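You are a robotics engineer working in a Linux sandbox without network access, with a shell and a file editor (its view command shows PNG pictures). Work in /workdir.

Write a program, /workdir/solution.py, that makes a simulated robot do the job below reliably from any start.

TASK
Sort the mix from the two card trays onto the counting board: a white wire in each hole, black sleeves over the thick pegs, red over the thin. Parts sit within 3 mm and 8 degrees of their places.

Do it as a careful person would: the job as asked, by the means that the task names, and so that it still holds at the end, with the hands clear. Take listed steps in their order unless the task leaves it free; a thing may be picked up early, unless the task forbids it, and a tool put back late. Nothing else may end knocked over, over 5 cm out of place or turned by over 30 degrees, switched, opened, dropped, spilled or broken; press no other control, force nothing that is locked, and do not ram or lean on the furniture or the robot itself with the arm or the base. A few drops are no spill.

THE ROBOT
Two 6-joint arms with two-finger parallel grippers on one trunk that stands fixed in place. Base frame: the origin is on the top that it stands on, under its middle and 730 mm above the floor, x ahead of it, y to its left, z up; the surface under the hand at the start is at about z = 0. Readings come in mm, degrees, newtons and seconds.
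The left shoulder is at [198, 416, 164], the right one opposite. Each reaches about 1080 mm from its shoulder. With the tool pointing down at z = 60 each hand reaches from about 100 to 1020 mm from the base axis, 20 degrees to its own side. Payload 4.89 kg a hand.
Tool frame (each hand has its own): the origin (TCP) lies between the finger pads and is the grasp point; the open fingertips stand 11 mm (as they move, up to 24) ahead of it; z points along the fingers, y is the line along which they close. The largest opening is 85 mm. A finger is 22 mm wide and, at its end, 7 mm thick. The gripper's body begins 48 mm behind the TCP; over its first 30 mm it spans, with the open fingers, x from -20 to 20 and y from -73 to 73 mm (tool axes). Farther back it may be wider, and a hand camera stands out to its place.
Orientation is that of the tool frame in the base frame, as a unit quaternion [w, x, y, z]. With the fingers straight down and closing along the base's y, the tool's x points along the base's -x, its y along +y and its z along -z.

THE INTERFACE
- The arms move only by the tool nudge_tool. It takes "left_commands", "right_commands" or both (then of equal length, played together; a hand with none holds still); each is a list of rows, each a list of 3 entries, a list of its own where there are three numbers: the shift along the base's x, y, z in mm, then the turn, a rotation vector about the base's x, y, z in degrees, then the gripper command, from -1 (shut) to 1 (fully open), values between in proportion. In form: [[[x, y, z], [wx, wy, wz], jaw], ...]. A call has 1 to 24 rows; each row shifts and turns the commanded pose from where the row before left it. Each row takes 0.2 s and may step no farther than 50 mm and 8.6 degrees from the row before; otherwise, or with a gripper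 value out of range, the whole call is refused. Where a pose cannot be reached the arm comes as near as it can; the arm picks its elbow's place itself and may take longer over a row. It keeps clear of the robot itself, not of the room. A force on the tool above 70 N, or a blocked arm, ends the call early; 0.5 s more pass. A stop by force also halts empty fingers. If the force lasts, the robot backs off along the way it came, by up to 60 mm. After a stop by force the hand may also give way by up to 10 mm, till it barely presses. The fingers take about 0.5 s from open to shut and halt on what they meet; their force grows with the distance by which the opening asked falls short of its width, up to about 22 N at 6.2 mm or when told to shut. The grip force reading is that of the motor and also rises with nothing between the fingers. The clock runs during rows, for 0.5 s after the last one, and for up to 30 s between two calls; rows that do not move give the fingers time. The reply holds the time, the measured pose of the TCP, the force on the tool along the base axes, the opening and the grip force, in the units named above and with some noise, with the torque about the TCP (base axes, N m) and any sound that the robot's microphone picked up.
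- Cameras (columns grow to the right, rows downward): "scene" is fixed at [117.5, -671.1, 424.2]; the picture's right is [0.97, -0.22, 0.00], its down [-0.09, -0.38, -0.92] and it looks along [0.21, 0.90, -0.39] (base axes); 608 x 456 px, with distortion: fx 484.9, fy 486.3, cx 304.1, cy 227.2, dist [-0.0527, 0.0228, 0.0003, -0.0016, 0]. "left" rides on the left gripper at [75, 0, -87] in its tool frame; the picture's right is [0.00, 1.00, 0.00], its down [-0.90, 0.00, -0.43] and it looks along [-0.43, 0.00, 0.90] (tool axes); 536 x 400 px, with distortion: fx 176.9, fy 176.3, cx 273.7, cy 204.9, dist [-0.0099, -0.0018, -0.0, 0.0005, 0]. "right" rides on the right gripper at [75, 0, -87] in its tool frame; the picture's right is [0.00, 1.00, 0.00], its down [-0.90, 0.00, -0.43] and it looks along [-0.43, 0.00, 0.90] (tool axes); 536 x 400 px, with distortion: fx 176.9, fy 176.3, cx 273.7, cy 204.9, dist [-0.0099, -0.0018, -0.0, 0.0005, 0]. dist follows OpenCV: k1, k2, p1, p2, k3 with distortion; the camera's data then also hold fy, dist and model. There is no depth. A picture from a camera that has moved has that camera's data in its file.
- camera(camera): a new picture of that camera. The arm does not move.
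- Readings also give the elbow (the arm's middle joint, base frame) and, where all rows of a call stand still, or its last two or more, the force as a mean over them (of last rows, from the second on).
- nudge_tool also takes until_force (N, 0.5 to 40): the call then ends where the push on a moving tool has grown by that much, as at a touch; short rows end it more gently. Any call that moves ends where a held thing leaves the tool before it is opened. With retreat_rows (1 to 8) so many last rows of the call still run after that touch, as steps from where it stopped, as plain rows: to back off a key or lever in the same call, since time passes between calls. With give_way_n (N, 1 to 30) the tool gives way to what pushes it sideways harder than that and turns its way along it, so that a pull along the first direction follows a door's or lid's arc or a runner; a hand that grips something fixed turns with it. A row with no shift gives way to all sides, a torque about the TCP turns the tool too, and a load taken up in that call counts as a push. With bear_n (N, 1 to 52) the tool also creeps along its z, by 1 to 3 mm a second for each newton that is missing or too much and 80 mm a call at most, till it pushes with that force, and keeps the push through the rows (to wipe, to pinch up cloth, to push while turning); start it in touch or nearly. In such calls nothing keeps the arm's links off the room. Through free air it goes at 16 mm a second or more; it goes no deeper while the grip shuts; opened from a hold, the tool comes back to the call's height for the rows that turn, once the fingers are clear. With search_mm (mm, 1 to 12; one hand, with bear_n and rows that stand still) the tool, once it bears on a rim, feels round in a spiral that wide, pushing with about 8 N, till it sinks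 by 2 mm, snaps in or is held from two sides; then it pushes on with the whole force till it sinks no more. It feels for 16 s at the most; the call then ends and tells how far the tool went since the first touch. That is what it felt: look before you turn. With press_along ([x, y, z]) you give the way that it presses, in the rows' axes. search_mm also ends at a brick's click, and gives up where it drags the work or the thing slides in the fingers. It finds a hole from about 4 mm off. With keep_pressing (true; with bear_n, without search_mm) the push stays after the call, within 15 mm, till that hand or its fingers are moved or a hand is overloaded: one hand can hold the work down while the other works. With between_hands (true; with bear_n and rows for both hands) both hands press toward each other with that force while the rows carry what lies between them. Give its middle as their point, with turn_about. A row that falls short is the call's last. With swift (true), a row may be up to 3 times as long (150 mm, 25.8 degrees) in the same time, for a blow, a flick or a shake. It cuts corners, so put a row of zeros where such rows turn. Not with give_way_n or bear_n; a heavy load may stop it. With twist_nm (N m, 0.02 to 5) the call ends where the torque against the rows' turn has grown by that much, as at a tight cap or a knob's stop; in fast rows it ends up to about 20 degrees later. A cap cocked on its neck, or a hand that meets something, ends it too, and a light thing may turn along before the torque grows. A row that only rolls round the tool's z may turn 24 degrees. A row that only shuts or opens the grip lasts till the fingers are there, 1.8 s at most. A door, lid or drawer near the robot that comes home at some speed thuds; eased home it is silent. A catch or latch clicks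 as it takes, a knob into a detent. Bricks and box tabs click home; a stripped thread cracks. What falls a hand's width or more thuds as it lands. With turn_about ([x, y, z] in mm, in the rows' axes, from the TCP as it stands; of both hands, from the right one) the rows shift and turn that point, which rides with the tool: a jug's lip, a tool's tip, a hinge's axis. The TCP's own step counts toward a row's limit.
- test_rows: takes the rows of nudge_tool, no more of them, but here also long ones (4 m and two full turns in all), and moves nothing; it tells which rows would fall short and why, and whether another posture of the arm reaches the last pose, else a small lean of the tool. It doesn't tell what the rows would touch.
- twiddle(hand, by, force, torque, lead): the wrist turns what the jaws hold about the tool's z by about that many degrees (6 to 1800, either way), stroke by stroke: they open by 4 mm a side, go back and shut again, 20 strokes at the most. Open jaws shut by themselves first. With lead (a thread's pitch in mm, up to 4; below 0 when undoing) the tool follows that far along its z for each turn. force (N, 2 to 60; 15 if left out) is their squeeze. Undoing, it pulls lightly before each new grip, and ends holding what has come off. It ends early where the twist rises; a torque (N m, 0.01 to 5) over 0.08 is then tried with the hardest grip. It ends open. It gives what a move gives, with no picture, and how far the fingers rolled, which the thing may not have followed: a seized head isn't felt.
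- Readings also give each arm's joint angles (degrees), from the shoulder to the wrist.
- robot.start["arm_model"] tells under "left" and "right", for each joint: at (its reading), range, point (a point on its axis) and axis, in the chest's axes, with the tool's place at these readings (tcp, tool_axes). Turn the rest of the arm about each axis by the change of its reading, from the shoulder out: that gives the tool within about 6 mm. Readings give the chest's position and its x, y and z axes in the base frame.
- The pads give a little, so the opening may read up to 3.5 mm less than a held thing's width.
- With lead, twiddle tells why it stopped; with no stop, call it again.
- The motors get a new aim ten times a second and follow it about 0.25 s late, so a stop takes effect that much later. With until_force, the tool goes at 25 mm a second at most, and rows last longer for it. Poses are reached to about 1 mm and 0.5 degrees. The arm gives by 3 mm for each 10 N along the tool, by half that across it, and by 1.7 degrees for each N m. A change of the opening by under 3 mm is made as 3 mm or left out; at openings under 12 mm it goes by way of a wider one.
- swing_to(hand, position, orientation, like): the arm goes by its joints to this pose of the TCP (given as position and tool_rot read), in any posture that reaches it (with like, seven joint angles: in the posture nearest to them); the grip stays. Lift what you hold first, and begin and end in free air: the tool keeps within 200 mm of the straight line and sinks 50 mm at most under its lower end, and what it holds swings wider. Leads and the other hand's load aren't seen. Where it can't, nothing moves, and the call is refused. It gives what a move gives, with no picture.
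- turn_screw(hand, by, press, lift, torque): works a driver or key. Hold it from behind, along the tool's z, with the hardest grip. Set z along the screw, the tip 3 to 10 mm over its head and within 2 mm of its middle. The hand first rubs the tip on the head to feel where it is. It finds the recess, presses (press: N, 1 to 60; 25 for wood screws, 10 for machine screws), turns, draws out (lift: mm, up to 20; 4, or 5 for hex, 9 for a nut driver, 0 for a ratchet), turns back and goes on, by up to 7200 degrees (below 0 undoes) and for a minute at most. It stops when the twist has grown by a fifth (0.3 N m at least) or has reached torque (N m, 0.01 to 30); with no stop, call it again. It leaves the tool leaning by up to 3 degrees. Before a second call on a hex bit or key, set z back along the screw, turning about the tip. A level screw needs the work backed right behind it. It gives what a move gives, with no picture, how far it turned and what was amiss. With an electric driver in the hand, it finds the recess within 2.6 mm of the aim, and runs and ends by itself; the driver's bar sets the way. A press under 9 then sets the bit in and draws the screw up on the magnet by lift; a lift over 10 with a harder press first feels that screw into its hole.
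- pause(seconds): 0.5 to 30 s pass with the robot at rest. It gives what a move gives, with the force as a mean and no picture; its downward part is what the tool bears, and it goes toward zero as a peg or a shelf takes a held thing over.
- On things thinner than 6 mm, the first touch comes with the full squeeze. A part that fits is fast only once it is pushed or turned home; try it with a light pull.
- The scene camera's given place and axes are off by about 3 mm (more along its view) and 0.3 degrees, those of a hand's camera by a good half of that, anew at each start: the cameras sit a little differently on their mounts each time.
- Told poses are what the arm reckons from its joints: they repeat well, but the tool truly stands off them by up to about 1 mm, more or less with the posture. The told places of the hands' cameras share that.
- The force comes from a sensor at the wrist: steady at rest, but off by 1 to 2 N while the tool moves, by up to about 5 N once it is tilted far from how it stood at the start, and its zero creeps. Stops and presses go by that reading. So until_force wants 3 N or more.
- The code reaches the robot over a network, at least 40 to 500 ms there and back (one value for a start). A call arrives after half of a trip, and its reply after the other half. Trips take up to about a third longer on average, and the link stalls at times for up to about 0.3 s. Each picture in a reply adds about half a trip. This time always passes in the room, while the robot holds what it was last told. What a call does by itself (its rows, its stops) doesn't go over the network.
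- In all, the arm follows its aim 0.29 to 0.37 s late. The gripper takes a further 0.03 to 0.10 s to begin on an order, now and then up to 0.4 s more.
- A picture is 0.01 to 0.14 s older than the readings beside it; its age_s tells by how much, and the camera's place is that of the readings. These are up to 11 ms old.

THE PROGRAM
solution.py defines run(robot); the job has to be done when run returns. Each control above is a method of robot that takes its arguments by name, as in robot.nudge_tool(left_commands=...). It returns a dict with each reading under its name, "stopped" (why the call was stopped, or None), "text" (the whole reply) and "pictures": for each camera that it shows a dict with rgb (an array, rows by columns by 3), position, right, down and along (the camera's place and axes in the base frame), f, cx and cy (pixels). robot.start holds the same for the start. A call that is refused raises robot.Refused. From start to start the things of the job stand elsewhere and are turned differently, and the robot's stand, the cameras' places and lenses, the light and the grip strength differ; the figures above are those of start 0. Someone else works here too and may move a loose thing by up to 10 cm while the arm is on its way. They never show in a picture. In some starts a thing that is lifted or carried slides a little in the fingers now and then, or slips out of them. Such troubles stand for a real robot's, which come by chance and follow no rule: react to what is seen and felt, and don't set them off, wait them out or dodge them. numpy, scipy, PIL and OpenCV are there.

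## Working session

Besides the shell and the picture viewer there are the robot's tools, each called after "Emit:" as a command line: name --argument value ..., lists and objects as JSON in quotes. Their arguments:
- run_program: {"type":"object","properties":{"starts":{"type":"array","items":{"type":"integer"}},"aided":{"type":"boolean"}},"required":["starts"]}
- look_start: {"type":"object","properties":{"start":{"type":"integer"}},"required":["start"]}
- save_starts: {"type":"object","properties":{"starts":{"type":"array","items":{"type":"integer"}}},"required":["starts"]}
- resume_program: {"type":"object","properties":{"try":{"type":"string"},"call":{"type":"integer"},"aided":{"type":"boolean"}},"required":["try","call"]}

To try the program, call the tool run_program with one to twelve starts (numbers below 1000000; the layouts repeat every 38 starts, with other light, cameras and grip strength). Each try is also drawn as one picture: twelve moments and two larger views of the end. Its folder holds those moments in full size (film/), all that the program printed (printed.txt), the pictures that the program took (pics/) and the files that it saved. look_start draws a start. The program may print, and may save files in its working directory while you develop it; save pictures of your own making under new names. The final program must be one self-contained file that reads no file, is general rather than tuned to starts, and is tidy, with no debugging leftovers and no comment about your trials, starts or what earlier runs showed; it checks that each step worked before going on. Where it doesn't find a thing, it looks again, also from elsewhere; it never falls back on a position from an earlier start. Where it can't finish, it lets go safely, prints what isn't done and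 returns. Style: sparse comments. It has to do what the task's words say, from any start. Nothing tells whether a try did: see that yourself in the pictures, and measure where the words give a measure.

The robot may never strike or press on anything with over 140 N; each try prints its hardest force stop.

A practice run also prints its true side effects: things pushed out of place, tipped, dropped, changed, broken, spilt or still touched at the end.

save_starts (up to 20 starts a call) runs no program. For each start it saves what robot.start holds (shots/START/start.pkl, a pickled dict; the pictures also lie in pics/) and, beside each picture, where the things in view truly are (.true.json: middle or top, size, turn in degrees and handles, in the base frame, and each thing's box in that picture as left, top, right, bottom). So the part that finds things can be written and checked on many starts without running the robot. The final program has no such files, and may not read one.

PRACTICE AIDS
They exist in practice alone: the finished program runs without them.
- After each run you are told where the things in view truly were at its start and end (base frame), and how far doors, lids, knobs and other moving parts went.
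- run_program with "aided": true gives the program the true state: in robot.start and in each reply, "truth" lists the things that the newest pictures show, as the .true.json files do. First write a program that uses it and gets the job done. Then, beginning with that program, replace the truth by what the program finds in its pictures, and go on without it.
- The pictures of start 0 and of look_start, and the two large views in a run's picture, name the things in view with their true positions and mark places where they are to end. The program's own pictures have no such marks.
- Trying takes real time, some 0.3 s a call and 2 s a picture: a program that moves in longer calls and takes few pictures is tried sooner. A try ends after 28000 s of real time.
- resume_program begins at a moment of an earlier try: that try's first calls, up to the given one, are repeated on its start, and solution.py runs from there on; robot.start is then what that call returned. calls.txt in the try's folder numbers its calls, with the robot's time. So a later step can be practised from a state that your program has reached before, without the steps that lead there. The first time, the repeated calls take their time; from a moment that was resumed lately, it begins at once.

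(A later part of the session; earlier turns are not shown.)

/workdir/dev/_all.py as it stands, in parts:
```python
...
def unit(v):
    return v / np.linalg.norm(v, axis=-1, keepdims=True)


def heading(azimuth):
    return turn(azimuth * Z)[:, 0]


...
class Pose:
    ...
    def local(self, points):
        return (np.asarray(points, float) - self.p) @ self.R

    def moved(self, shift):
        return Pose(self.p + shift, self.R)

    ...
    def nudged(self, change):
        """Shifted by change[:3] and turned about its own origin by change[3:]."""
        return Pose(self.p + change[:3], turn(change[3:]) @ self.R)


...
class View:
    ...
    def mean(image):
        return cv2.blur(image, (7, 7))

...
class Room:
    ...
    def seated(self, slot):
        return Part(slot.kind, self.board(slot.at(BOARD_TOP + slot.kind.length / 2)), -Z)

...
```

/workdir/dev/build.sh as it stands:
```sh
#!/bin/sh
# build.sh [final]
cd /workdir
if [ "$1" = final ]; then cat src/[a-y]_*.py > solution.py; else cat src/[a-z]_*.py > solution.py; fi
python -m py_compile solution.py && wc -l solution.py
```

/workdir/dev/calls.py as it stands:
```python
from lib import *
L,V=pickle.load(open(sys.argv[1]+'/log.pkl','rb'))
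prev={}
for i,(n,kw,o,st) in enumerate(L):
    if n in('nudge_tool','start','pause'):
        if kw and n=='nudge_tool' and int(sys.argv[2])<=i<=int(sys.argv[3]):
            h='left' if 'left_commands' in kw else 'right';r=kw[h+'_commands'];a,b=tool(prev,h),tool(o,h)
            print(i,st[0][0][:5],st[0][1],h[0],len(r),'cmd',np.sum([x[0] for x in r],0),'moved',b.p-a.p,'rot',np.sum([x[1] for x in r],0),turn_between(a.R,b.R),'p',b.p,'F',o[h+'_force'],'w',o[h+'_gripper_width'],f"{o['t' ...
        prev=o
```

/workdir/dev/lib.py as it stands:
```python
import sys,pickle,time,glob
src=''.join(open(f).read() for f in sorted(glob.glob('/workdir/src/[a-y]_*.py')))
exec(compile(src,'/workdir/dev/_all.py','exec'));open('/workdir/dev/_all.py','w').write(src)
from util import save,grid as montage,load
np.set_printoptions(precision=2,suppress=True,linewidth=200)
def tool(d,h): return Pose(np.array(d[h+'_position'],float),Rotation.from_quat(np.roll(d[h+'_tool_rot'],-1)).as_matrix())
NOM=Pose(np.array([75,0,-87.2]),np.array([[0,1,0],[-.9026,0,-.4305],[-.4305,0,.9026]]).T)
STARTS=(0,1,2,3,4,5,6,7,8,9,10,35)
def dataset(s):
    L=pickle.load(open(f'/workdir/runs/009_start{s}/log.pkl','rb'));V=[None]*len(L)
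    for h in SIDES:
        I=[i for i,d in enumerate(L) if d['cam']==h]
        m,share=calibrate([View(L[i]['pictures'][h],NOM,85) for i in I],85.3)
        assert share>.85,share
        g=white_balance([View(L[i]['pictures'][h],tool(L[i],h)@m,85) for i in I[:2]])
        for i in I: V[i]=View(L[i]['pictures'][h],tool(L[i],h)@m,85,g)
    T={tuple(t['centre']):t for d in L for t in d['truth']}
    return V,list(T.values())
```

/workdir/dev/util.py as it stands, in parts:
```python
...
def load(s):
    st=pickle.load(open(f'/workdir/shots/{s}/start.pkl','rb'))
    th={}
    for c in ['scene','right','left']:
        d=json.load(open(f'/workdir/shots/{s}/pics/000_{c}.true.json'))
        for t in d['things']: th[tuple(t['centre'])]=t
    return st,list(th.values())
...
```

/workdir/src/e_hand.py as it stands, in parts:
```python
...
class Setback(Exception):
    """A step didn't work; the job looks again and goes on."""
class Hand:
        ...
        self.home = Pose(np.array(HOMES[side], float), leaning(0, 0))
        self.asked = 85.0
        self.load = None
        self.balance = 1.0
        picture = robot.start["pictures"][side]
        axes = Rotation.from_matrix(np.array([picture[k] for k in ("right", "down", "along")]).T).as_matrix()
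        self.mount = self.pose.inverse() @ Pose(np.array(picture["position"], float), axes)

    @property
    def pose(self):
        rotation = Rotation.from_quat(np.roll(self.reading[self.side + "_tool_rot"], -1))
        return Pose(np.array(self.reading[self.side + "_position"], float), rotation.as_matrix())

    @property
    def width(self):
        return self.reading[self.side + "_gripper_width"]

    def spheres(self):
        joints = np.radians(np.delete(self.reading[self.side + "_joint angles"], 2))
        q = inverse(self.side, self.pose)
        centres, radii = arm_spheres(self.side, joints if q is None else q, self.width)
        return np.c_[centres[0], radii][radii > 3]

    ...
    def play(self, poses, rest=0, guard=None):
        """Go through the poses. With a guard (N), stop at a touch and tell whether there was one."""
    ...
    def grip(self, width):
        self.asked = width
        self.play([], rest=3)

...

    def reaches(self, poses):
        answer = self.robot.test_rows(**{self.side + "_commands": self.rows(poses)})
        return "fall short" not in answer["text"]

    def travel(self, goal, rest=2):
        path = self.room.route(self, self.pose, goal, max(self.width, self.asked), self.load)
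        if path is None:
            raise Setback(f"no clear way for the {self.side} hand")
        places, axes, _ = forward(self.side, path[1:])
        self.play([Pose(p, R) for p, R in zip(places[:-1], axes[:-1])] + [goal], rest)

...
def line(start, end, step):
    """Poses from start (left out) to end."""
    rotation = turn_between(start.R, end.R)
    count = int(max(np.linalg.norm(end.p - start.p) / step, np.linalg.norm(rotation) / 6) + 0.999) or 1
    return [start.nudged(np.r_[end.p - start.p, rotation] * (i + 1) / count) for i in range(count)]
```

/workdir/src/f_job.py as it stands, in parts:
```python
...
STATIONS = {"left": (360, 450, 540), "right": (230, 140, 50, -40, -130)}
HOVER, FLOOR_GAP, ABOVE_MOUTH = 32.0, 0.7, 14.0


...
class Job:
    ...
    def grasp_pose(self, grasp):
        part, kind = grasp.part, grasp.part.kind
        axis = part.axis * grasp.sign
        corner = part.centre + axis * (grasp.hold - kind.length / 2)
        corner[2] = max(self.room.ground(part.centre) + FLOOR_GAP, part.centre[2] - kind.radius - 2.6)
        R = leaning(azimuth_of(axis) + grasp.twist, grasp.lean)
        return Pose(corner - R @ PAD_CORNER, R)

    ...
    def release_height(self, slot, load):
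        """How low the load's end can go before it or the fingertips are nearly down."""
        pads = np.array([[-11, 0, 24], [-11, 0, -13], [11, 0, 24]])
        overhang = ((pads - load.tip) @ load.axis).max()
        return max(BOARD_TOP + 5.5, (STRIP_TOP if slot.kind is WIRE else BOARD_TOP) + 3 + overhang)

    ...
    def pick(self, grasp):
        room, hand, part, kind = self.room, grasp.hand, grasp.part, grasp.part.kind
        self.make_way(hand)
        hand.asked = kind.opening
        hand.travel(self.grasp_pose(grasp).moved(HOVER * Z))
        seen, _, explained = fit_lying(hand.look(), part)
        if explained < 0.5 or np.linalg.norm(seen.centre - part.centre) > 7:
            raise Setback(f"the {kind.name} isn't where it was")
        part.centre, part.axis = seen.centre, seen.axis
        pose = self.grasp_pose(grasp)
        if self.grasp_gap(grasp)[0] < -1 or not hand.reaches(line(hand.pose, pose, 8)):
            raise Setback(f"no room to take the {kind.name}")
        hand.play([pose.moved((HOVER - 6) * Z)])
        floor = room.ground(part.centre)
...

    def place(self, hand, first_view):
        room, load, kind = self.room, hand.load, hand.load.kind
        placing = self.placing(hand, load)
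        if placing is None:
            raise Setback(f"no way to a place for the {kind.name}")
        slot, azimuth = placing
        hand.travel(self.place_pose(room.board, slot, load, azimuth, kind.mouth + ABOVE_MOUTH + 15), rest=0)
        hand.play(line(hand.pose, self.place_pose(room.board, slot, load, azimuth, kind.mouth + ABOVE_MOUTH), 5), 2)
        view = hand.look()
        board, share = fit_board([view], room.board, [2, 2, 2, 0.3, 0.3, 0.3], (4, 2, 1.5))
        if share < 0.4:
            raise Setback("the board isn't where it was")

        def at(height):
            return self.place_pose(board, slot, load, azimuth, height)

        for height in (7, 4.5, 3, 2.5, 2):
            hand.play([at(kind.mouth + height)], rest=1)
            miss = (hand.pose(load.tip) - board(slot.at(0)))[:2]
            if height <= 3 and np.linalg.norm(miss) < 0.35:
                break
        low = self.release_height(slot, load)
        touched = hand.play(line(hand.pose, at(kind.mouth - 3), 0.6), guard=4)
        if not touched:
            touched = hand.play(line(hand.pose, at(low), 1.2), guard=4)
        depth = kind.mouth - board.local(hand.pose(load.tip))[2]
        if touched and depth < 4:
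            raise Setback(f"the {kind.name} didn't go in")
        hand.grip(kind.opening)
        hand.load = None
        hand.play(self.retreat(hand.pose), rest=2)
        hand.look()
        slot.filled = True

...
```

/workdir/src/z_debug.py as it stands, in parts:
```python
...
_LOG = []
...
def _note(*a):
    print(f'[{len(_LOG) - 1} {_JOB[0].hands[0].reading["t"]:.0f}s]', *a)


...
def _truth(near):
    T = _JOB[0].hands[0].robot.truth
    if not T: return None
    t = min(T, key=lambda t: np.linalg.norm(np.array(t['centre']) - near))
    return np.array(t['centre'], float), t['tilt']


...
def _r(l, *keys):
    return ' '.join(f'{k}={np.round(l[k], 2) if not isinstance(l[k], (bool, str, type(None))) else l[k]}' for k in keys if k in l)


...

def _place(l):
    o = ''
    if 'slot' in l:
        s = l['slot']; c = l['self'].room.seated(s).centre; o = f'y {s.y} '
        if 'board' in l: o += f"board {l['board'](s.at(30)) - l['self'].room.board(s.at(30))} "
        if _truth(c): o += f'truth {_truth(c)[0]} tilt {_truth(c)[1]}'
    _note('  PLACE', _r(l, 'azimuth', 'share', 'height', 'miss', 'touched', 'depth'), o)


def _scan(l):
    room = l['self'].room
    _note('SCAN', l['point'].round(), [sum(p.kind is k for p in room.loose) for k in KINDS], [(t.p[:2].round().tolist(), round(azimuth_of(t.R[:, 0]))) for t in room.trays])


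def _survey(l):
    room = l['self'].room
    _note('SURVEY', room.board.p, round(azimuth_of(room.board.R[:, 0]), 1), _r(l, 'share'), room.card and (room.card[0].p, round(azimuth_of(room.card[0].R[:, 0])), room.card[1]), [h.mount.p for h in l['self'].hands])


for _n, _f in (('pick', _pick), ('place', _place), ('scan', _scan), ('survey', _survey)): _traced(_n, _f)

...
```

```bash
cd /workdir/dev; cat > quant.py <<'E'
from lib import *
L,V=pickle.load(open(sys.argv[1]+'/log.pkl','rb'))
h='left';C=tool(L[0][2],h);D=[]
for i,(n,kw,o,st) in enumerate(L):
    if n=='nudge_tool' and h+'_commands' in kw:
        for r in kw[h+'_commands']: C=C.nudged(np.r_[r[0],r[1]])
        if o['stopped']: break
        D.append((C,tool(o,h)))
D=D[5:]
c=np.array([a.p for a,b in D]);m=np.array([b.p for a,b in D]);e=m-c;print(len(e),e.mean(0),e.std(0))
for k in range(3):
    for step in (0.5,0.75,0.8,0.9,1,1.1,1.25,1.5,2):
        best=min(((m[:,k]-np.round((c[:,k]+o)/step)*step).std(),o) for o in np.arange(0,step,.02));print('xyz'[k],step,np.round(best,2),end=' | ')
    print()
print('frac of measured');print((m%1).T.round(1))
print(np.array([np.r_[np.roll(Rotation.from_matrix(b.R).as_quat(),1)*1000,np.roll(Rotation.from_matrix(a.R).as_quat(),1)*1000,b.p] for a,b in D])[-28:])
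E
python quant.py ../runs/012_start0
```

```text
38 [-0.37  0.96  0.16] [0.37 0.34 0.38]
x 0.5 [0.36 0.38] | x 0.75 [0.33 0.5 ] | x 0.8 [0.36 0.3 ] | x 0.9 [0.37 0.6 ] | x 1 [0.39 0.02] | x 1.1 [0.4  0.04] | x 1.25 [0.37 0.74] | x 1.5 [0.4 0.1] | x 2 [0.4  1.22] | 
y 0.5 [0.33 0.22] | y 0.75 [0.33 0.2 ] | y 0.8 [0.33 0.68] | y 0.9 [0.37 0.16] | y 1 [0.38 0.28] | y 1.1 [0.35 0.32] | y 1.25 [0.45 0.7 ] | y 1.5 [0.46 1.22] | y 2 [0.54 1.46] | 
z 0.5 [0.37 0.16] | z 0.75 [0.35 0.38] | z 0.8 [0.35 0.64] | z 0.9 [0.4  0.34] | z 1 [0.4 0. ] | z 1.1 [0.42 0.76] | z 1.25 [0.42 1.18] | z 1.5 [0.46 0.  ] | z 2 [0.57 1.48] | 
frac of measured
[[0.9 0.2 0.  0.4 0.4 0.5 0.5 0.5 0.4 0.8 0.  0.6 0.6 0.4 0.4 0.7 0.2 0.6 0.3 0.6 0.5 0.3 0.6 0.7 0.5 0.3 0.6 0.3 0.3 0.3 0.9 0.1 0.9 0.  0.3 0.  0.4 0.9]
 [0.4 0.2 0.5 0.2 0.1 0.7 0.5 0.6 0.6 0.2 0.9 0.1 0.2 0.8 0.  0.  0.9 0.8 0.2 0.1 0.1 0.3 0.8 0.8 0.8 0.1 0.6 0.9 0.9 0.4 0.2 0.7 0.3 0.6 0.6 0.6 0.5 0.5]
 [0.  0.3 0.7 0.6 0.3 0.7 0.3 0.3 0.7 0.6 0.3 0.4 0.9 0.3 0.9 0.9 0.5 0.9 0.2 0.  0.9 0.9 0.6 0.6 0.1 0.  0.9 0.3 0.3 0.  0.6 0.5 0.2 0.1 0.2 0.1 0.1 0.5]]
[[ -62.98  863.67  207.92  454.83  -60.94  863.58  208.02  455.25  421.    218.9   167.3 ]
 [ -80.02  868.24  156.04  464.13  -79.36  869.11  154.19  463.22  416.6   214.1   102.4 ]
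 [ -83.01  870.12  150.02  462.06  -81.57  869.26  151.98  463.29  416.6   214.2    86.9 ]
 [ -83.02  867.24  154.04  466.13  -80.98  867.45  156.15  465.39  416.4   212.8    79.3 ]
 [ -79.02  868.17  157.03  464.09  -80.39  868.53  156.31  463.42  416.4   213.     77.9 ]
 [ -84.03  869.27  154.05  462.14  -83.81  868.68  153.48  463.49  416.7   214.     75.9 ]
 [ -83.02  867.24  154.04  466.13  -82.21  867.72  153.64  465.51  416.2   212.9    75.5 ]
 [ -83.02  867.24  154.04  466.13  -81.61  868.8   153.8   463.54  417.6   213.8    75.9 ]
 [ -80.01  870.07  155.01  461.04  -81.01  869.88  153.95  461.57  416.3   213.2    69.2 ]
 [ -82.98  867.76  154.96  464.87  -83.44  868.13  153.14  464.7   416.6   213.1    59.  ]
 [ -82.98  867.76  154.96  464.87  -83.44  868.13  153.14  464.7   416.5   213.1    58.9 ]
 [ -82.98  867.76  154.96  464.87  -83.44  868.13  153.14  464.7   372.3   197.3    88.9 ]
 [  41.99   27.99  960.71  272.92   43.66   27.79  960.22  274.39  433.6   395.8    98.6 ]
 [  55.    960.03   59.   -268.01   57.18  959.5    58.81 -269.49  307.7   543.8   129.6 ]
 [  60.    936.98  193.   -284.99   60.65  936.48  193.57 -286.11  295.5   547.8    68.1 ]
 [  59.98  936.71  192.94 -285.91   59.96  935.92  194.58 -287.41  296.3   547.1    61.  ]
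 [  60.    936.98  193.   -284.99   59.29  935.62  195.64 -287.79  296.6   547.6    38.9 ]
 [  58.99  934.8   197.96 -288.94   58.61  935.05  196.65 -289.08  296.3   546.9    34.3 ]
 [  58.99  934.8   197.96 -288.94   58.61  935.05  196.65 -289.08  296.3   546.9    34.3 ]
 [  58.97  934.53  197.9  -289.85   58.61  935.05  196.65 -289.08  296.3   546.4    75.  ]
 [-342.   -598.99  649.99 -319.   -343.99 -597.    651.66 -317.18  438.9   284.2   102.6 ]
 [-346.91 -596.85  651.83 -313.92 -346.15 -595.86  653.08 -314.04  438.1   284.7    86.5 ]
 [-345.23 -595.4   652.44 -317.22 -343.23 -597.21  652.37 -316.14  438.9   283.3    81.2 ]
 [-340.02 -600.03  651.04 -317.02 -342.   -599.98  651.05 -314.95  438.    283.6    78.1 ]
 [-345.98 -599.96  648.95 -314.98 -345.97 -598.12  651.14 -313.96  438.3   284.6    76.2 ]
 [-344.8  -595.66  652.63 -316.82 -343.99 -596.35  653.31 -315.    438.    283.6    76.1 ]
 [-342.99 -599.99  650.99 -313.99 -343.18 -598.88  651.8  -314.21  439.4   283.5    76.1 ]
 [-346.07 -599.13  649.14 -316.07 -344.19 -597.07  651.94 -316.24  437.9   283.5    70.5 ]]
```

```bash
cd /workdir; cat > solution.py <<'E'
import numpy as np
from scipy.spatial.transform import Rotation as Ro
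def run(robot):
    np.set_printoptions(precision=2,suppress=True,linewidth=250)
    def go(rows):
        o=robot.nudge_tool(right_commands=[[list(map(float,r[:3])),list(map(float,r[3:])),1] for r in rows])
        return np.array(o['right_position']),Ro.from_quat(np.roll(o['right_tool_rot'],-1))
    go([[-20,-20,0,3,4,3]]*6)
    for k in range(6):
        p0,r0=go([[0]*6]*2);out=[]
        for i in range(22):
            r=np.zeros(6);r[k]=(0.2 if k<3 else 0.1)*(1 if i<16 else -1)
            p,q=go([r,0*r]);out.append(np.r_[p-p0,(q*r0.inv()).as_rotvec(degrees=True)])
        print('axis',k,p0)
        for j,row in enumerate(np.array(out).T): print(' '.join(f'{x:4.1f}' for x in row)) if (j==k or abs(row).max()>.25) else None
E
```

```text
(no output)
```

Emit:
run_program --starts '[0]' --aided true

```text
start 0: the program ran to its end; ended at 197 s after 139 calls; force stops 0; side effects: none; picture: runs/013_start0/film.png
truly, at the start (base frame, mm): white wire offcut middle [288.0, 544.0, 13.0], turned -169.0 degrees; black rubber sleeve middle [352.0, 556.0, 10.0], turned -150.0 degrees; red plastic sleeve middle [365.0, 493.0, 8.0], turned -150.0 degrees; white wire offcut middle [296.0, 480.0, 13.0], turned 8.0 degrees; black rubber sleeve middle [374.0, 426.0, 10.0], turned -150.0 degrees; black rubber sleeve middle [227.0, 503.0, 10.0], turned -150.0 degrees; white wire offcut middle [311.0, 416.0, 13.0], turned -170.0 degrees; red plastic sleeve middle [239.0, 426.0, 8.0], turned -150.0 degrees; red plastic sleeve middle [248.0, -78.0, 8.0], turned 7.0 degrees; white wire offcut middle [311.0, -95.0, 13.0], turned 7.0 degrees; black rubber sleeve middle [372.0, -130.0, 10.0], turned 7.0 degrees; black rubber sleeve middle [233.0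, -144.0, 10.0], turned 7.0 degrees; white wire offcut middle [300.0, -160.0, 13.0], turned 167.0 degrees; red plastic sleeve middle [356.0, -207.0, 8.0], turned 7.0 degrees; white wire offcut middle [284.0, -220.0, 13.0], turned -10.0 degrees; black rubber sleeve middle [220.0, -211.0, 10.0], turned 7.0 degrees
truly, at the end (base frame, mm): white wire offcut middle [288.0, 544.0, 13.0], turned -169.0 degrees; black rubber sleeve middle [352.0, 556.0, 10.0], turned -150.0 degrees; red plastic sleeve middle [365.0, 493.0, 8.0], turned -150.0 degrees; white wire offcut middle [296.0, 480.0, 13.0], turned 8.0 degrees; black rubber sleeve middle [374.0, 426.0, 10.0], turned -150.0 degrees; black rubber sleeve middle [227.0, 503.0, 10.0], turned -150.0 degrees; white wire offcut middle [311.0, 416.0, 13.0], turned -170.0 degrees; red plastic sleeve middle [239.0, 426.0, 8.0], turned -150.0 degrees; red plastic sleeve middle [248.0, -78.0, 8.0], turned 7.0 degrees; white wire offcut middle [311.0, -95.0, 13.0], turned 7.0 degrees; black rubber sleeve middle [372.0, -130.0, 10.0], turned 7.0 degrees; black rubber sleeve middle [233.0, -144.0, 10.0], turned 7.0 degrees; white wire offcut middle [300.0, -160.0, 13.0], turned 167.0 degrees; red plastic sleeve middle [356.0, -207.0, 8.0], turned 7.0 degrees; white wire offcut middle [284.0, -220.0, 13.0], turned -10.0 degrees; black rubber sleeve middle [220.0, -211.0, 10.0], turned 7.0 degrees
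axis 0 [353.5 -85.5 261.3]
 0.0  0.0  0.0  1.2  1.1  1.1  1.1  1.1  1.1  2.2  2.2  2.2  2.2  2.2  3.4  3.4  3.4  3.4  2.4  2.5  2.5  2.5
 0.0  0.0  0.0  0.2  0.2  0.2  0.2  0.2  0.2  0.7  0.7  0.7  0.7  0.7  0.5  0.5  0.5  0.5  0.6  0.6  0.6  0.6
axis 1 [356.  -84.9 261.3]
 0.0  0.0  0.0  0.0  0.0 -0.7 -0.7 -0.7 -0.7 -0.7 -0.4 -0.4 -0.4 -0.4 -0.4 -0.4 -0.4 -0.5 -0.5 -0.5 -0.5 -0.5
 0.0  0.0  0.0  0.0  0.0  1.4  1.4  1.4  1.4  1.4  2.4  2.4  2.4  2.4  2.4  3.2  3.1  2.3  2.3  2.4  2.4  2.3
 0.0  0.0  0.0  0.0  0.0 -0.1 -0.1 -0.1 -0.1 -0.1 -0.3 -0.2 -0.2 -0.2 -0.2 -0.3 -0.2 -0.1 -0.2 -0.2 -0.2 -0.2
axis 2 [355.5 -82.6 261.1]
 0.0  0.0  1.0  1.0  1.0  1.0  1.0  2.1  2.1  2.1  2.1  2.1  2.9  2.8  2.8  2.8  2.8  2.8  2.8  2.8  1.8  1.8
axis 3 [355.6 -82.7 262.9]
 0.0  0.0 -0.1 -0.1 -0.1 -0.1 -0.1 -0.2 -0.2 -0.2 -0.2 -0.2 -0.3 -0.3 -0.3 -0.3 -0.3 -0.3 -0.3 -0.3 -0.3 -0.1
 0.0  0.0  0.5  0.5  0.5  0.5  0.5  1.0  1.0  1.0  1.0  1.0  1.5  1.5  1.5  1.5  1.5  1.5  1.5  1.5  1.5  1.0
axis 4 [355.6 -82.9 262.8]
 0.0  0.1  0.1  0.1  0.1  0.1  0.2  0.2  0.2  0.2  0.2  0.3  0.3  0.3  0.3  0.3  0.3  0.3  0.3  0.3  0.3  0.3
 0.0  0.5  0.5  0.5  0.5  0.5  1.0  1.0  1.0  1.0  1.0  1.4  1.4  1.4  1.4  1.4  1.4  1.4  1.4  1.4  1.4  1.4
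axis 5 [355.9 -82.9 262.6]
 0.0  0.0  0.0  0.0 -0.1 -0.1 -0.1 -0.1 -0.1 -0.1 -0.1 -0.1 -0.1 -0.1 -0.3 -0.4 -0.4 -0.4 -0.4 -0.4 -0.4 -0.4
 0.0  0.0  0.0  0.0  0.1  0.1  0.1  0.1  0.1  0.1  0.1  0.1  0.1  0.1  0.3  0.3  0.3  0.3  0.2  0.2  0.2  0.2
 0.0  0.0  0.0  0.0  0.0  0.0  0.0  0.0  0.0  0.0  0.0  0.0  0.0  0.0  1.1  1.1  1.0  1.0  1.0  1.0  1.0  1.0
 0.0  0.0  0.0  0.0 -0.5 -0.5 -0.5 -0.5 -0.5 -0.4 -0.4 -0.4 -0.4 -0.4 -0.4 -0.4 -0.4 -0.4 -0.4 -0.4 -0.4 -0.4
 0.0  0.0  0.0  0.0  0.5  0.5  0.5  0.5  0.5  1.0  1.0  1.0  1.0  1.0  1.5  1.5  1.5  1.5  1.0  1.0  1.0  1.0
```

```bash
cd /workdir; cat > solution.py <<'E'
import numpy as np
def run(robot):
    np.set_printoptions(precision=1,suppress=True,linewidth=250)
    def go(rows,**k):
        o=robot.nudge_tool(left_commands=[[list(map(float,r)),[0,0,0],-1] for r in rows],**k)
        return np.array(o['left_position']),np.array(o['left_force']),o['stopped'],np.array(o['left_torque'])
    p,f0,_,t0=go([[0,0,5],[0,0,0],[0,0,0],[0,0,0]]);base=p.copy();print(p,f0)
    for dx,dy in [(0,0),(1,0),(2,0),(3,0),(1,1),(1,2),(1,-1),(1,-2),(0,1),(2,1),(0,-1),(2,-1),(-1,0),(0,0)]:
        p,f0,_,t0=go([np.round(base+[dx,dy,0]-p),[0,0,0],[0,0,0],[0,0,0]]);a=p
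        p,f,s,_=go([[0,0,-.5]]*20,until_force=3);b=p
        out=''
        if s:
            for i in range(2):
                p,f,_,t=go([[0,0,-1],[0,0,0],[0,0,0],[0,0,0]]);out+=f' | {p-base} F{f-f0} T{(t-t0)*1000}'
        print(dx,dy,a-base,b-base,bool(s),out)
        p,f,_,_=go([[0,0,round(base[2]-p[2])],[0,0,0]])
    o=robot.camera(camera='left')
    print(p,[t for t in o['truth'] if t['centre'][2]>50])
E
```

```text
(no output)
```

Emit:
resume_program --try "012_start0" --call 71 --aided true

```text
start 0: the program ran to its end; ended at 298 s after 72 calls; force stops 0; side effects: lot wire1 is still touched; picture: runs/014_start0/film.png
truly, at the start (base frame, mm): white wire offcut middle [288.0, 544.0, 13.0], turned -169.0 degrees; black rubber sleeve middle [352.0, 556.0, 10.0], turned -150.0 degrees; red plastic sleeve middle [365.0, 493.0, 8.0], turned -150.0 degrees; white wire offcut middle [296.0, 480.0, 13.0], turned 8.0 degrees; black rubber sleeve middle [374.0, 426.0, 10.0], turned -150.0 degrees; black rubber sleeve middle [227.0, 503.0, 10.0], turned -150.0 degrees; white wire offcut middle [311.0, 416.0, 13.0], turned -170.0 degrees; red plastic sleeve middle [239.0, 426.0, 8.0], turned -150.0 degrees; red plastic sleeve middle [248.0, -78.0, 8.0], turned 7.0 degrees; white wire offcut middle [311.0, -95.0, 13.0], turned 7.0 degrees; black rubber sleeve middle [372.0, -130.0, 10.0], turned 7.0 degrees; black rubber sleeve middle [233.0, -144.0, 10.0], turned 7.0 degrees; white wire offcut middle [300.0, -160.0, 13.0], turned 167.0 degrees; red plastic sleeve middle [356.0, -207.0, 8.0], turned 7.0 degrees; white wire offcut middle [284.0, -220.0, 13.0], turned -10.0 degrees; black rubber sleeve middle [220.0, -211.0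, 10.0], turned 7.0 degrees
truly, at the end (base frame, mm): white wire offcut middle [437.0, 261.0, 66.0], turned -95.0 degrees; black rubber sleeve middle [352.0, 556.0, 10.0], turned -144.0 degrees; red plastic sleeve middle [365.0, 493.0, 8.0], turned -144.0 degrees; white wire offcut middle [296.0, 480.0, 13.0], turned 8.0 degrees; black rubber sleeve middle [374.0, 426.0, 10.0], turned -144.0 degrees; black rubber sleeve middle [227.0, 503.0, 10.0], turned -144.0 degrees; white wire offcut middle [437.0, 221.0, 43.0], turned 20.0 degrees; red plastic sleeve middle [239.0, 426.0, 8.0], turned -144.0 degrees; red plastic sleeve middle [248.0, -78.0, 8.0], turned 7.0 degrees; white wire offcut middle [311.0, -95.0, 13.0], turned 7.0 degrees; black rubber sleeve middle [372.0, -130.0, 10.0], turned 7.0 degrees; black rubber sleeve middle [233.0, -144.0, 10.0], turned 7.0 degrees; white wire offcut middle [300.0, -160.0, 13.0], turned 167.0 degrees; red plastic sleeve middle [356.0, -207.0, 8.0], turned 7.0 degrees; white wire offcut middle [284.0, -220.0, 13.0], turned -10.0 degrees; black rubber sleeve middle [220.0, -211.0, 10.0], turned 7.0 degrees
[438.  283.2  75.6] [ 1.2  1.6 -1.5]
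0 0 [0. 0. 0.] [ 0.1  0.2 -5.5] True  | [ 0.3  0.5 -5.9] F[0.2 0.2 2.4] T[-50. -70.  70.] | [ 0.4  0.3 -6. ] F[0.6 1.4 3.7] T[  0. -50.  30.]
1 0 [ 0.9 -0.9  0.6] [ 0.8 -0.5 -5.3] True  | [ 1.  -0.1 -5.7] F[0.4 0.4 3.1] T[90.  0. 10.] | [ 0.9 -0.3 -5.8] F[0.2 1.4 4.2] T[110. -10.  20.]
2 0 [ 1.7  0.  -0.2] [ 1.4  0.  -6.2] True  | [ 1.6  0.4 -7.2] F[-0.2  0.2  0.9] T[190.   0. -40.] | [ 1.2  0.2 -8. ] F[-0.1 -0.2  0.7] T[140. -10. -30.]
3 0 [ 3.3 -0.3  0. ] [ 3.3  0.5 -5.1] True  | [ 3.9  0.8 -4.9] F[-1.  -0.3  4.3] T[ 20.  70. -10.] | [ 3.8  0.8 -5. ] F[-1.2  0.   3.4] T[-50.  60. -10.]
1 1 [0.6 0.3 0.2] [ 0.5  0.4 -6.3] True  | [ 0.5  0.3 -7.3] F[0.2 0.1 0.2] T[ 0. 10. 10.] | [ 0.5  0.2 -8.4] F[-0.1 -0.2  0.1] T[ 20. -30.  50.]
1 2 [ 2.   2.  -0.2] [ 1.9  1.6 -5.7] True  | [ 2.4  2.3 -5.9] F[-0.6 -1.7  4.2] T[-110.   50.    0.] | [ 2.4  2.1 -6.1] F[-0.9 -1.   4.4] T[-100.   50.   10.]
1 -1 [ 0.5 -0.7 -0.3] [ 0.5 -0.3 -5.1] True  | [ 0.7  0.1 -5.5] F[0.9 0.7 2.6] T[ 40.  30. -20.] | [ 0.5 -0.1 -5.8] F[0.8 1.6 3.7] T[70. 20.  0.]
1 -2 [ 1.2 -1.7  0.1] [ 1.1 -1.3 -4.7] True  | [ 1.2 -1.  -5.1] F[0.  1.3 2.6] T[-40.  20. -10.] | [ 1.1 -1.2 -5.2] F[0.1 2.2 3.4] T[-60.  10.  10.]
0 1 [0.2 0.6 0.3] [ 0.3  0.9 -6.5] True  | [ 0.   1.  -7.3] F[ 0.2 -0.2  0. ] T[  0. -60.  90.] | [ 0.1  0.9 -8.3] F[ 0.1 -0.1  0.7] T[ 60. -60. 110.]
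2 1 [ 2.3  1.4 -0.2] [ 1.8  0.9 -6.1] True  | [ 1.7  0.9 -7.2] F[-0.1 -0.7  0.2] T[ 60.  20. -40.] | [ 1.7  0.9 -8.3] F[-0.1 -0.2  0.4] T[70.  0.  0.]
0 -1 [ 0.1 -0.9 -0.2] [ 0. -1. -5.] True  | [ 0.1 -0.6 -5.5] F[1.2 0.3 2.3] T[ 40.  60. -90.] | [ 0.3 -0.3 -6.1] F[0.9 1.1 4. ] T[ 40.  60. -70.]
2 -1 [ 1.5  0.3 -0.2] [ 2.   0.2 -6. ] True  | [ 2.   0.3 -6.3] F[-0.8  0.1  3.2] T[  0.  40. -30.] | [ 1.9  0.2 -7.7] F[-0.4 -0.3  0.5] T[ 90.  20. -30.]
-1 0 [-1.4 -0.1 -0.4] [-0.8  0.2 -5.3] True  | [-0.5  0.3 -5.8] F[ 0.3 -0.5  2.8] T[ 10. -50.  80.] | [-0.5  0.5 -6.2] F[ 0.8 -0.9  3.6] T[-10. -30.  50.]
0 0 [ 0.3 -0.8 -0.1] [ 0.5 -0.8 -5.9] True  | [ 0.7 -0.4 -6.4] F[-0.2  1.4  2.5] T[ -30. -100.  110.] | [ 0.7 -0.4 -7.2] F[-0.5  0.9 -0.4] T[ 20. -60. 100.]
[438.7 282.4  75. ] [{'name': 'white wire offcut', 'centre': [437.0, 261.0, 66.0], 'size': [2.0, 2.0, 58.0], 'yaw': -95.0, 'tilt': 2, 'foot_top_z': [37.0, 95.0]}]
```

```bash
cd /workdir; python - <<'E'
s=open('src/e_hand.py').read()
s=s.replace('''    def spheres(self):''','''    @property
    def force(self):
        return np.array(self.reading[self.side + "_force"], float)

    def spheres(self):''')
s=s.replace('''    def reaches(self''','''    def trim(self, point, aim):
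        """Bring a point of the tool over the aim. The arm takes whole millimetres and half degrees."""
        for _ in range(3):
            pose = self.pose
            miss = (aim - pose(point)) * [1, 1, 0]
            if np.linalg.norm(miss) < 0.3:
                break
            shift = np.round(0.85 * miss)
            tilt = np.degrees(np.cross(Z, miss - shift) / (pose.R @ point)[2])
            self.play([pose.nudged(np.r_[shift, np.round(2 * tilt).clip(-1, 1) / 2])], rest=1)

    def reaches(self''')
open('src/e_hand.py','w').write(s)
s=open('src/f_job.py').read()
a=s.index("        for height in (7, 4.5");b=s.index("        hand.grip(kind.opening)\n        hand.load = None")
s=s[:a]+'''        hand.play(line(hand.pose, at(kind.mouth + 4), 5), rest=1)
        self.insert(hand, board(slot.at(kind.mouth)), kind.mouth - self.release_height(slot, load))
'''+s[b:]
s=s.replace('''    def place(self, hand, first_view):''','''    def insert(self, hand, mouth, goal):
        """Lower the load into a hole or over a peg, following the way in which their chamfers push it."""
        tip, aim, hops = hand.load.tip, mouth, iter(HOPS)

        def depth():
            return mouth[2] - hand.pose(tip)[2]

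        for _ in range(14):
            hand.trim(tip, aim)
            hand.play([], rest=3)
            unloaded = hand.force
            if not hand.shift((depth() - 5) * Z, step=0.6, guard=6) and not hand.shift((depth() - goal) * Z, step=1.2, guard=6):
                return
            while True:
                hand.shift(-Z, rest=3)
                push = hand.force - unloaded
                if push[2] > 3.5 or depth() > goal - 0.5:
                    break
            if depth() > 0.6 * goal:
                return
            if np.linalg.norm(push[:2]) > 0.7:
                aim = hand.pose(tip) + 0.8 * unit(push * [1, 1, 0])
            else:
                aim = mouth + next(hops)
            hand.shift((depth() + 3) * Z)
        raise Setback(f"the {hand.load.kind.name} didn't go in")

    def place(self, hand, first_view):''')
s=s.replace('''ABOVE_MOUTH = 32.0, 0.7, 14.0''','''ABOVE_MOUTH = 32.0, 0.7, 14.0
HOPS = [r * heading(a) for r, step in ((2, 60), (4, 45)) for a in range(0, 360, step)]''')
s=s.replace('''        hand.travel(self.grasp_pose(grasp).moved(HOVER * Z))
''','''        hand.travel(self.grasp_pose(grasp).moved(HOVER * Z))
''')
open('src/f_job.py','w').write(s)
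s=open('src/z_debug.py').read()
a=s.index("def _place(l)");b=s.index("def _scan")
s=s[:a]+'''def _place(l):
    o = ''
    if 'slot' in l:
        s = l['slot']; c = l['self'].room.seated(s).centre; o = f'y {s.y} '
        if 'board' in l: o += f"board {l['board'](s.at(30)) - l['self'].room.board(s.at(30))} "
        if 'view' in l:
            m = [m for m in _VIEWS if m['fn'] == 'place' and m['held']][-1]; T = _LOG[m['call']][2].get('truth'); P = Pose(*m['tool']); ld = l['load']
            if T:
                t = min(T, key=lambda t: np.linalg.norm(np.array(t['centre']) - P(ld.centre)))
                o += f"hover truth-est(tool) {P.local(t['centre']) - ld.centre} tilt {t['tilt']} "
        if _truth(c): o += f'truth {_truth(c)[0]} tilt {_truth(c)[1]}'
    _note('  PLACE', _r(l, 'azimuth', 'share'), o)


def _insert(l):
    _note('    ins', l['_'], _r(l, 'push'), f"depth {l['depth']():.1f}/{l['goal']:.1f}", 'end', (l['hand'].pose(l['tip']) - l['mouth'])[:2])


'''+s[b:]
s=s.replace("('scan', _scan),","('scan', _scan), ('insert', _insert),")
open('src/z_debug.py','w').write(s)
E
dev/build.sh; cat /tmp/a.txt /tmp/b.txt
```

```text
1358 solution.py
0 2  27
2 2  27
4 2  28
6 2 w[142, -206]NOROUTE2 b[254, -150]NOROUTE2 b[118, -118]NONE r[154, -60]NOROUTE2 r[214, -217]NOROUTE2 44
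8 2  24
10 2  25
12 2  27
14 2  25
16 2  28
18 2  28
20 2  23
22 2  28
24 2  25
26 2  28
28 2  29
30 2  27
32 2  26
34 2  26
36 2  28
1 2  25
3 2  25
5 2  31
7 2  27
9 2  32
11 2  27
13 2  28
15 2  27
17 2  29
19 2 r[163, -78]NOROUTE1 33
21 2  26
23 2  26
25 2  27
27 2  26
29 2  27
31 2  27
33 2  26
35 2 w[136, -175]NOROUTE2 b[260, -152]NOROUTE2 b[138, -83]NOPLACE r[188, -38]NOROUTE2 r[202, -206]NOROUTE2 45
37 2  23
```

Emit:
run_program --starts '[0]' --aided true

```text
start 0: the program ran to its end; ended at 378 s after 178 calls; force stops 0; side effects: lot black6 is still touched; picture: runs/015_start0/film.png
truly, at the start (base frame, mm): white wire offcut middle [288.0, 544.0, 13.0], turned -169.0 degrees; black rubber sleeve middle [352.0, 556.0, 10.0], turned -150.0 degrees; red plastic sleeve middle [365.0, 493.0, 8.0], turned -150.0 degrees; white wire offcut middle [296.0, 480.0, 13.0], turned 8.0 degrees; black rubber sleeve middle [374.0, 426.0, 10.0], turned -150.0 degrees; black rubber sleeve middle [227.0, 503.0, 10.0], turned -150.0 degrees; white wire offcut middle [311.0, 416.0, 13.0], turned -170.0 degrees; red plastic sleeve middle [239.0, 426.0, 8.0], turned -150.0 degrees; red plastic sleeve middle [248.0, -78.0, 8.0], turned 7.0 degrees; white wire offcut middle [311.0, -95.0, 13.0], turned 7.0 degrees; black rubber sleeve middle [372.0, -130.0, 10.0], turned 7.0 degrees; black rubber sleeve middle [233.0, -144.0, 10.0], turned 7.0 degrees; white wire offcut middle [300.0, -160.0, 13.0], turned 167.0 degrees; red plastic sleeve middle [356.0, -207.0, 8.0], turned 7.0 degrees; white wire offcut middle [284.0, -220.0, 13.0], turned -10.0 degrees; black rubber sleeve middle [220.0, -211.0, 10.0], turned 7.0 degrees
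truly, at the end (base frame, mm): white wire offcut middle [437.0, 263.0, 43.0], turned -95.0 degrees; black rubber sleeve middle [352.0, 556.0, 10.0], turned -151.0 degrees; red plastic sleeve middle [365.0, 493.0, 8.0], turned -151.0 degrees; white wire offcut middle [436.0, 304.0, 43.0], turned -85.0 degrees; black rubber sleeve middle [374.0, 426.0, 10.0], turned -151.0 degrees; black rubber sleeve middle [227.0, 503.0, 10.0], turned -151.0 degrees; white wire offcut middle [437.0, 221.0, 43.0], turned 21.0 degrees; red plastic sleeve middle [239.0, 426.0, 8.0], turned -151.0 degrees; red plastic sleeve middle [248.0, -78.0, 8.0], turned -21.0 degrees; white wire offcut middle [437.0, 95.0, 43.0], turned 99.0 degrees; black rubber sleeve middle [372.0, -130.0, 10.0], turned -21.0 degrees; black rubber sleeve middle [233.0, -144.0, 10.0], turned -21.0 degrees; white wire offcut middle [437.0, 137.0, 43.0], turned 75.0 degrees; red plastic sleeve middle [357.0, -207.0, 8.0], turned -25.0 degrees; white wire offcut middle [437.0, 180.0, 43.0], turned 4.0 degrees; black rubber sleeve middle [383.0, 179.0, 53.0], turned 76.0 degrees
]     ins 0  depth 14.0/13.9 end [0.07 0.57]
[159 337s]   PLACE azimuth=70 share=0.69 y -105.0 board [-0.76  0.17 -2.3 ] hover truth-est(tool) [-0.29 -0.41 -1.38] tilt 180 truth [437.  95.  43.] tilt 180
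[169 357s] PICK r black [ 221. -210.   10.] az -114 lean 34 hold 8 w 9.7 explained=0.68 error=0.25 truth-est(tool) [-1.33 -0.49  1.5 ] tilt 91
[177 376s]     ins 0  depth 9.4/15.0 end [-0.37 -0.58]
[177 376s]   PLACE azimuth=75 share=0.75 y -21.0 board [0.01 0.09 0.36] hover truth-est(tool) [-1.66 -0.08  0.87] tilt 1 truth [383. 179.  29.] tilt 0
right hand stopped in row 4 (right hand): the held thing left the tool; the commanded pose is now the measured one
Traceback (most recent call last):
  File "solution.py", line 1224, in work
    self.place(grasp.hand, self.pick(grasp))
    ~~~~~~~~~~^^^^^^^^^^^^^^^^^^^^^^^^^^^^^^
  File "solution.py", line 1302, in wrapped
    try: return fn(self, *a, **k)
                ~~^^^^^^^^^^^^^^^
  File "solution.py", line 1197, in place
    self.insert(hand, board(slot.at(kind.mouth)), kind.mouth - self.release_height(slot, load))
    ~~~~~~~~~~~^^^^^^^^^^^^^^^^^^^^^^^^^^^^^^^^^^^^^^^^^^^^^^^^^^^^^^^^^^^^^^^^^^^^^^^^^^^^^^^^
  File "solution.py", line 1302, in wrapped
    try: return fn(self, *a, **k)
                ~~^^^^^^^^^^^^^^^
  File "solution.py", line 1164, in insert
    if not hand.shift((depth() - 5) * Z, step=0.6, guard=6) and not hand.shift((depth() - goal) * Z, step=1.2, guard=6):
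                                                                    ~~~~~~~~~~^^^^^^^^^^^^^^^^^^^^^^^^^^^^^^^^^^^^^^^^^
  File "solution.py", line 864, in shift
    return self.play(line(self.pose, self.pose.moved(way), step), **options)
           ~~~~~~~~~^^^^^^^^^^^^^^^^^^^^^^^^^^^^^^^^^^^^^^^^^^^^^^^^^^^^^^^^
  File "solution.py", line 853, in play
    raise Setback(f"{self.side} hand {stopped}")
<run_path>.Setback: right hand stopped in row 4 (right hand): the held thing left the tool; the commanded pose is now the measured one

During handling of the above exception, another exception occurred:

Traceback (most recent call last):
  File "solution.py", line 1354, in run
    try: _run(_Spy(robot))
         ~~~~^^^^^^^^^^^^^
  File "solution.py", line 1233, in run
    job.work()
    ~~~~~~~~^^
  File "solution.py", line 1228, in work
    self.recover(grasp.hand)
    ~~~~~~~~~~~~^^^^^^^^^^^^
  File "solution.py", line 1207, in recover
    raise RuntimeError("recover with load")
RuntimeError: recover with load

real 154 cpu 22
```

```bash
cd /workdir; grep '^\[' runs/015_start0/printed.txt | cut -c1-200; cd dev; python calls.py ../runs/015_start0 160 180
```

```text
[20 37s] SURVEY [374.14 200.16   0.01] 0.1 share=0.67 (array([542.47, 172.44,   0.  ]), 11, np.float64(210.0)) [array([ 75.42,  -0.21, -85.72]), array([ 76.88,  -0.96, -89.63])]
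[23 40s] SCAN [ 300. -156.    0.] [3, 3, 2] [([300.0, -157.0], -12), ([298.0, 478.0], 10)]
[26 47s] SCAN [298. 478.   0.] [6, 6, 4] [([300.0, -157.0], -12), ([298.0, 478.0], 10)]
[36 68s] PICK l white [308. 415.  13.] az -163 lean 34 hold 23 w 2.4 explained=0.82 error=0.0 truth-est(tool) [ 1.63  0.12 -0.98] tilt 90
[47 99s]     ins 0  depth 14.0/13.7 end [-0.36  0.73]
[50 103s]   PLACE azimuth=20 share=0.88 y 21.0 board [ 0.24 -0.55 -0.07] hover truth-est(tool) [ 2.21 -0.25 -0.06] tilt 0 truth [437. 221.  43.] tilt 0
[61 130s] PICK l white [286. 543.  13.] az -157 lean 34 hold 23 w 2.4 explained=0.82 error=0.0 truth-est(tool) [ 1.69 -0.05 -1.26] tilt 90
[70 151s]     ins 0  depth 13.8/13.4 end [-0.05  0.39]
[73 155s]   PLACE azimuth=-95 share=0.78 y 63.0 board [-0.21 -0.59  0.25] hover truth-est(tool) [ 1.69  0.33 -1.13] tilt 0 truth [437. 263.  43.] tilt 0
[82 172s] PICK l white [293. 480.  13.] az 177 lean 34 hold 23 w 2.4 explained=0.81 error=0.0 truth-est(tool) [ 2.38 -0.03 -1.47] tilt 90
[90 192s]     ins 0  depth 14.5/13.8 end [0.16 0.21]
[93 196s]   PLACE azimuth=-85 share=0.79 y 105.0 board [-0.44 -1.16 -0.43] hover truth-est(tool) [ 2.26 -0.25 -2.25] tilt 1 truth [436. 304.  43.] tilt 3
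[104 219s] PICK r white [ 280. -220.   13.] az -173 lean 34 hold 23 w 2.4 explained=0.68 error=0.0 truth-est(tool) [ 3.65 -0.11 -3.19] tilt 89
[114 242s]     ins 0  depth 14.6/14.0 end [ 0.34 -0.29]
[117 246s]   PLACE azimuth=5 share=0.89 y -21.0 board [-0.3  -0.51 -0.17] hover truth-est(tool) [ 3.61  0.16 -2.34] tilt 1 truth [437. 180.  43.] tilt 3
[126 264s] PICK r white [ 298. -160.   13.] az 171 lean 34 hold 23 w 2.4 explained=0.79 error=0.0 truth-est(tool) [ 1.23 -0.23 -0.44] tilt 90
[136 291s]     ins 0  depth 16.4/14.5 end [0.34 0.25]
[139 295s]   PLACE azimuth=75 share=0.66 y -63.0 board [-0.31 -0.25 -0.16] hover truth-est(tool) [2.09 0.3  0.23] tilt 1 truth [437. 137.  43.] tilt 0
[148 312s] PICK r white [313. -95.  13.] az -28 lean 34 hold 23 w 2.7 explained=0.94 error=0.0 truth-est(tool) [ 0.36  0.48 -1.18] tilt 90
[156 333s]     ins 0  depth 14.0/13.9 end [0.07 0.57]
[159 337s]   PLACE azimuth=70 share=0.69 y -105.0 board [-0.76  0.17 -2.3 ] hover truth-est(tool) [-0.29 -0.41 -1.38] tilt 180 truth [437.  95.  43.] tilt 180
[169 357s] PICK r black [ 221. -210.   10.] az -114 lean 34 hold 8 w 9.7 explained=0.68 error=0.25 truth-est(tool) [-1.33 -0.49  1.5 ] tilt 91
[177 376s]     ins 0  depth 9.4/15.0 end [-0.37 -0.58]
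[177 376s]   PLACE azimuth=75 share=0.75 y -21.0 board [0.01 0.09 0.36] hover truth-est(tool) [-1.66 -0.08  0.87] tilt 1 truth [383. 179.  29.] tilt 0
160 pick 1119 r 20 cmd [-187.49 -230.2   -24.85] moved [-187.  -230.7  -24.9] rot [-79.96  40.49   3.91] [-83.81  31.82  -2.16] p [ 225.6 -201.3   62.7] F [0.8, -0.4, -0.4] w 20.0 6.7s 
163 pick 1127 r 1 cmd [-0.51  1.17 -5.95] moved [-0.7  1.3 -5.7] rot [ 0.38  0.35 -2.07] [ 0.68  0.44 -2.06] p [ 224.9 -200.    57. ] F [0.9, 0.0, -0.3] w 20.0 2.3s 
164 pick 1129 r 6 cmd [  0.19  -0.13 -23.25] moved [  0.4   0.3 -24.1] rot [-0.29 -0.08 -0.01] [-0.65  0.14  0.01] p [ 225.3 -199.7   32.9] F [1.6, -0.3, 0.1] w 20.0 2.2s 
165 pick 1133 r 11 cmd [-0.21 -0.43 -6.15] moved [ 0.  -0.2 -2.6] rot [ 0.36 -0.23 -0.01] [ 0.48 -0.08  0.06] p [ 225.3 -199.9   30.3] F [1.4, -0.5, 0.0] w 20.0 2.5s stopped in row 8 (right hand): the force on the tool changed
166 pick 1138 r 1 cmd [0.  0.  0.7] moved [-0.3  0.2  1. ] rot [0. 0. 0.] [ 0.17 -0.06 -0.07] p [ 225.  -199.7   31.3] F [1.4, -0.7, 0.0] w 20.0 1.2s 
167 pick 1141 r 3 cmd [0 0 0] moved [0. 0. 0.] rot [0 0 0] [-0.17  0.06  0.07] p [ 225.  -199.7   31.3] F [1.7, -0.7, 0.0] w 9.7 2.1s 
168 pick 1147 r 7 cmd [ 0.  0. 40.] moved [-0.1 -0.6 39.5] rot [0. 0. 0.] [0. 0. 0.] p [ 224.9 -200.3   70.8] F [1.8, -0.7, -1.0] w 9.7 2.4s 
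170 place 1186 r 21 cmd [152.78 358.89  18.36] moved [153.1 359.6  18.4] rot [ 81.81 -38.3    6.42] [ 84.84 -30.48   6.78] p [378.  159.3  89.2] F [-0.6, 2.7, 1.4] w 9.7 6.6s 
171 place 1187 r 6 cmd [ -0.32  -0.71 -15.04] moved [ -0.4  -1.7 -15.2] rot [-0.14 -0.19  0.34] [-0.17 -0.46  0.39] p [377.6 157.6  74. ] F [-0.9, 3.1, 1.5] w 9.7 2.2s 
173 place 1196 r 3 cmd [ 0.04  1.11 -9.48] moved [ 0.6  2.1 -9.7] rot [ 0.04  0.27 -0.23] [0.07 0.5  0.08] p [378.2 159.7  64.3] F [-1.0, 1.9, 1.2] w 9.7 2.2s 
174 inser 1161 r 2 cmd [ 0. -1.  0.] moved [-0.6 -1.  -0.2] rot [-0.   0.5  0. ] [ 0.1   0.48 -0.57] p [377.6 158.7  64.1] F [-1.0, 2.4, 0.9] w 9.7 1.4s 
175 inser 1162 r 3 cmd [0 0 0] moved [0. 0. 0.] rot [0 0 0] [ 0.07 -0.01  0.18] p [377.6 158.7  64.1] F [-0.6, 2.2, 1.2] w 9.7 1.7s 
176 inser 1164 r 15 cmd [ 0.    0.   -8.59] moved [ 0.5 -0.4 -6.9] rot [0. 0. 0.] [ 0.2  -0.17 -0.09] p [378.1 158.3  57.2] F [-0.4, 2.5, 5.6] w 9.7 3.9s 
177 inser 1164 r 10 cmd [  0.     0.   -11.77] moved [-0.5 -0.2 -6. ] rot [0. 0. 0.] [-0.4   0.    0.44] p [377.6 158.1  51.2] F [-1.0, 3.2, 1.4] w 10.8 1.5s stopped in row 4 (right hand): the held thing left the tool;
178 recov 1205 r 1 cmd [ 0.  0. 25.] moved [ 0.2  0.  24.8] rot [0. 0. 0.] [0. 0. 0.] p [377.8 158.1  76. ] F [-0.8, 2.2, 1.2] w 11.1 1.8s 
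```

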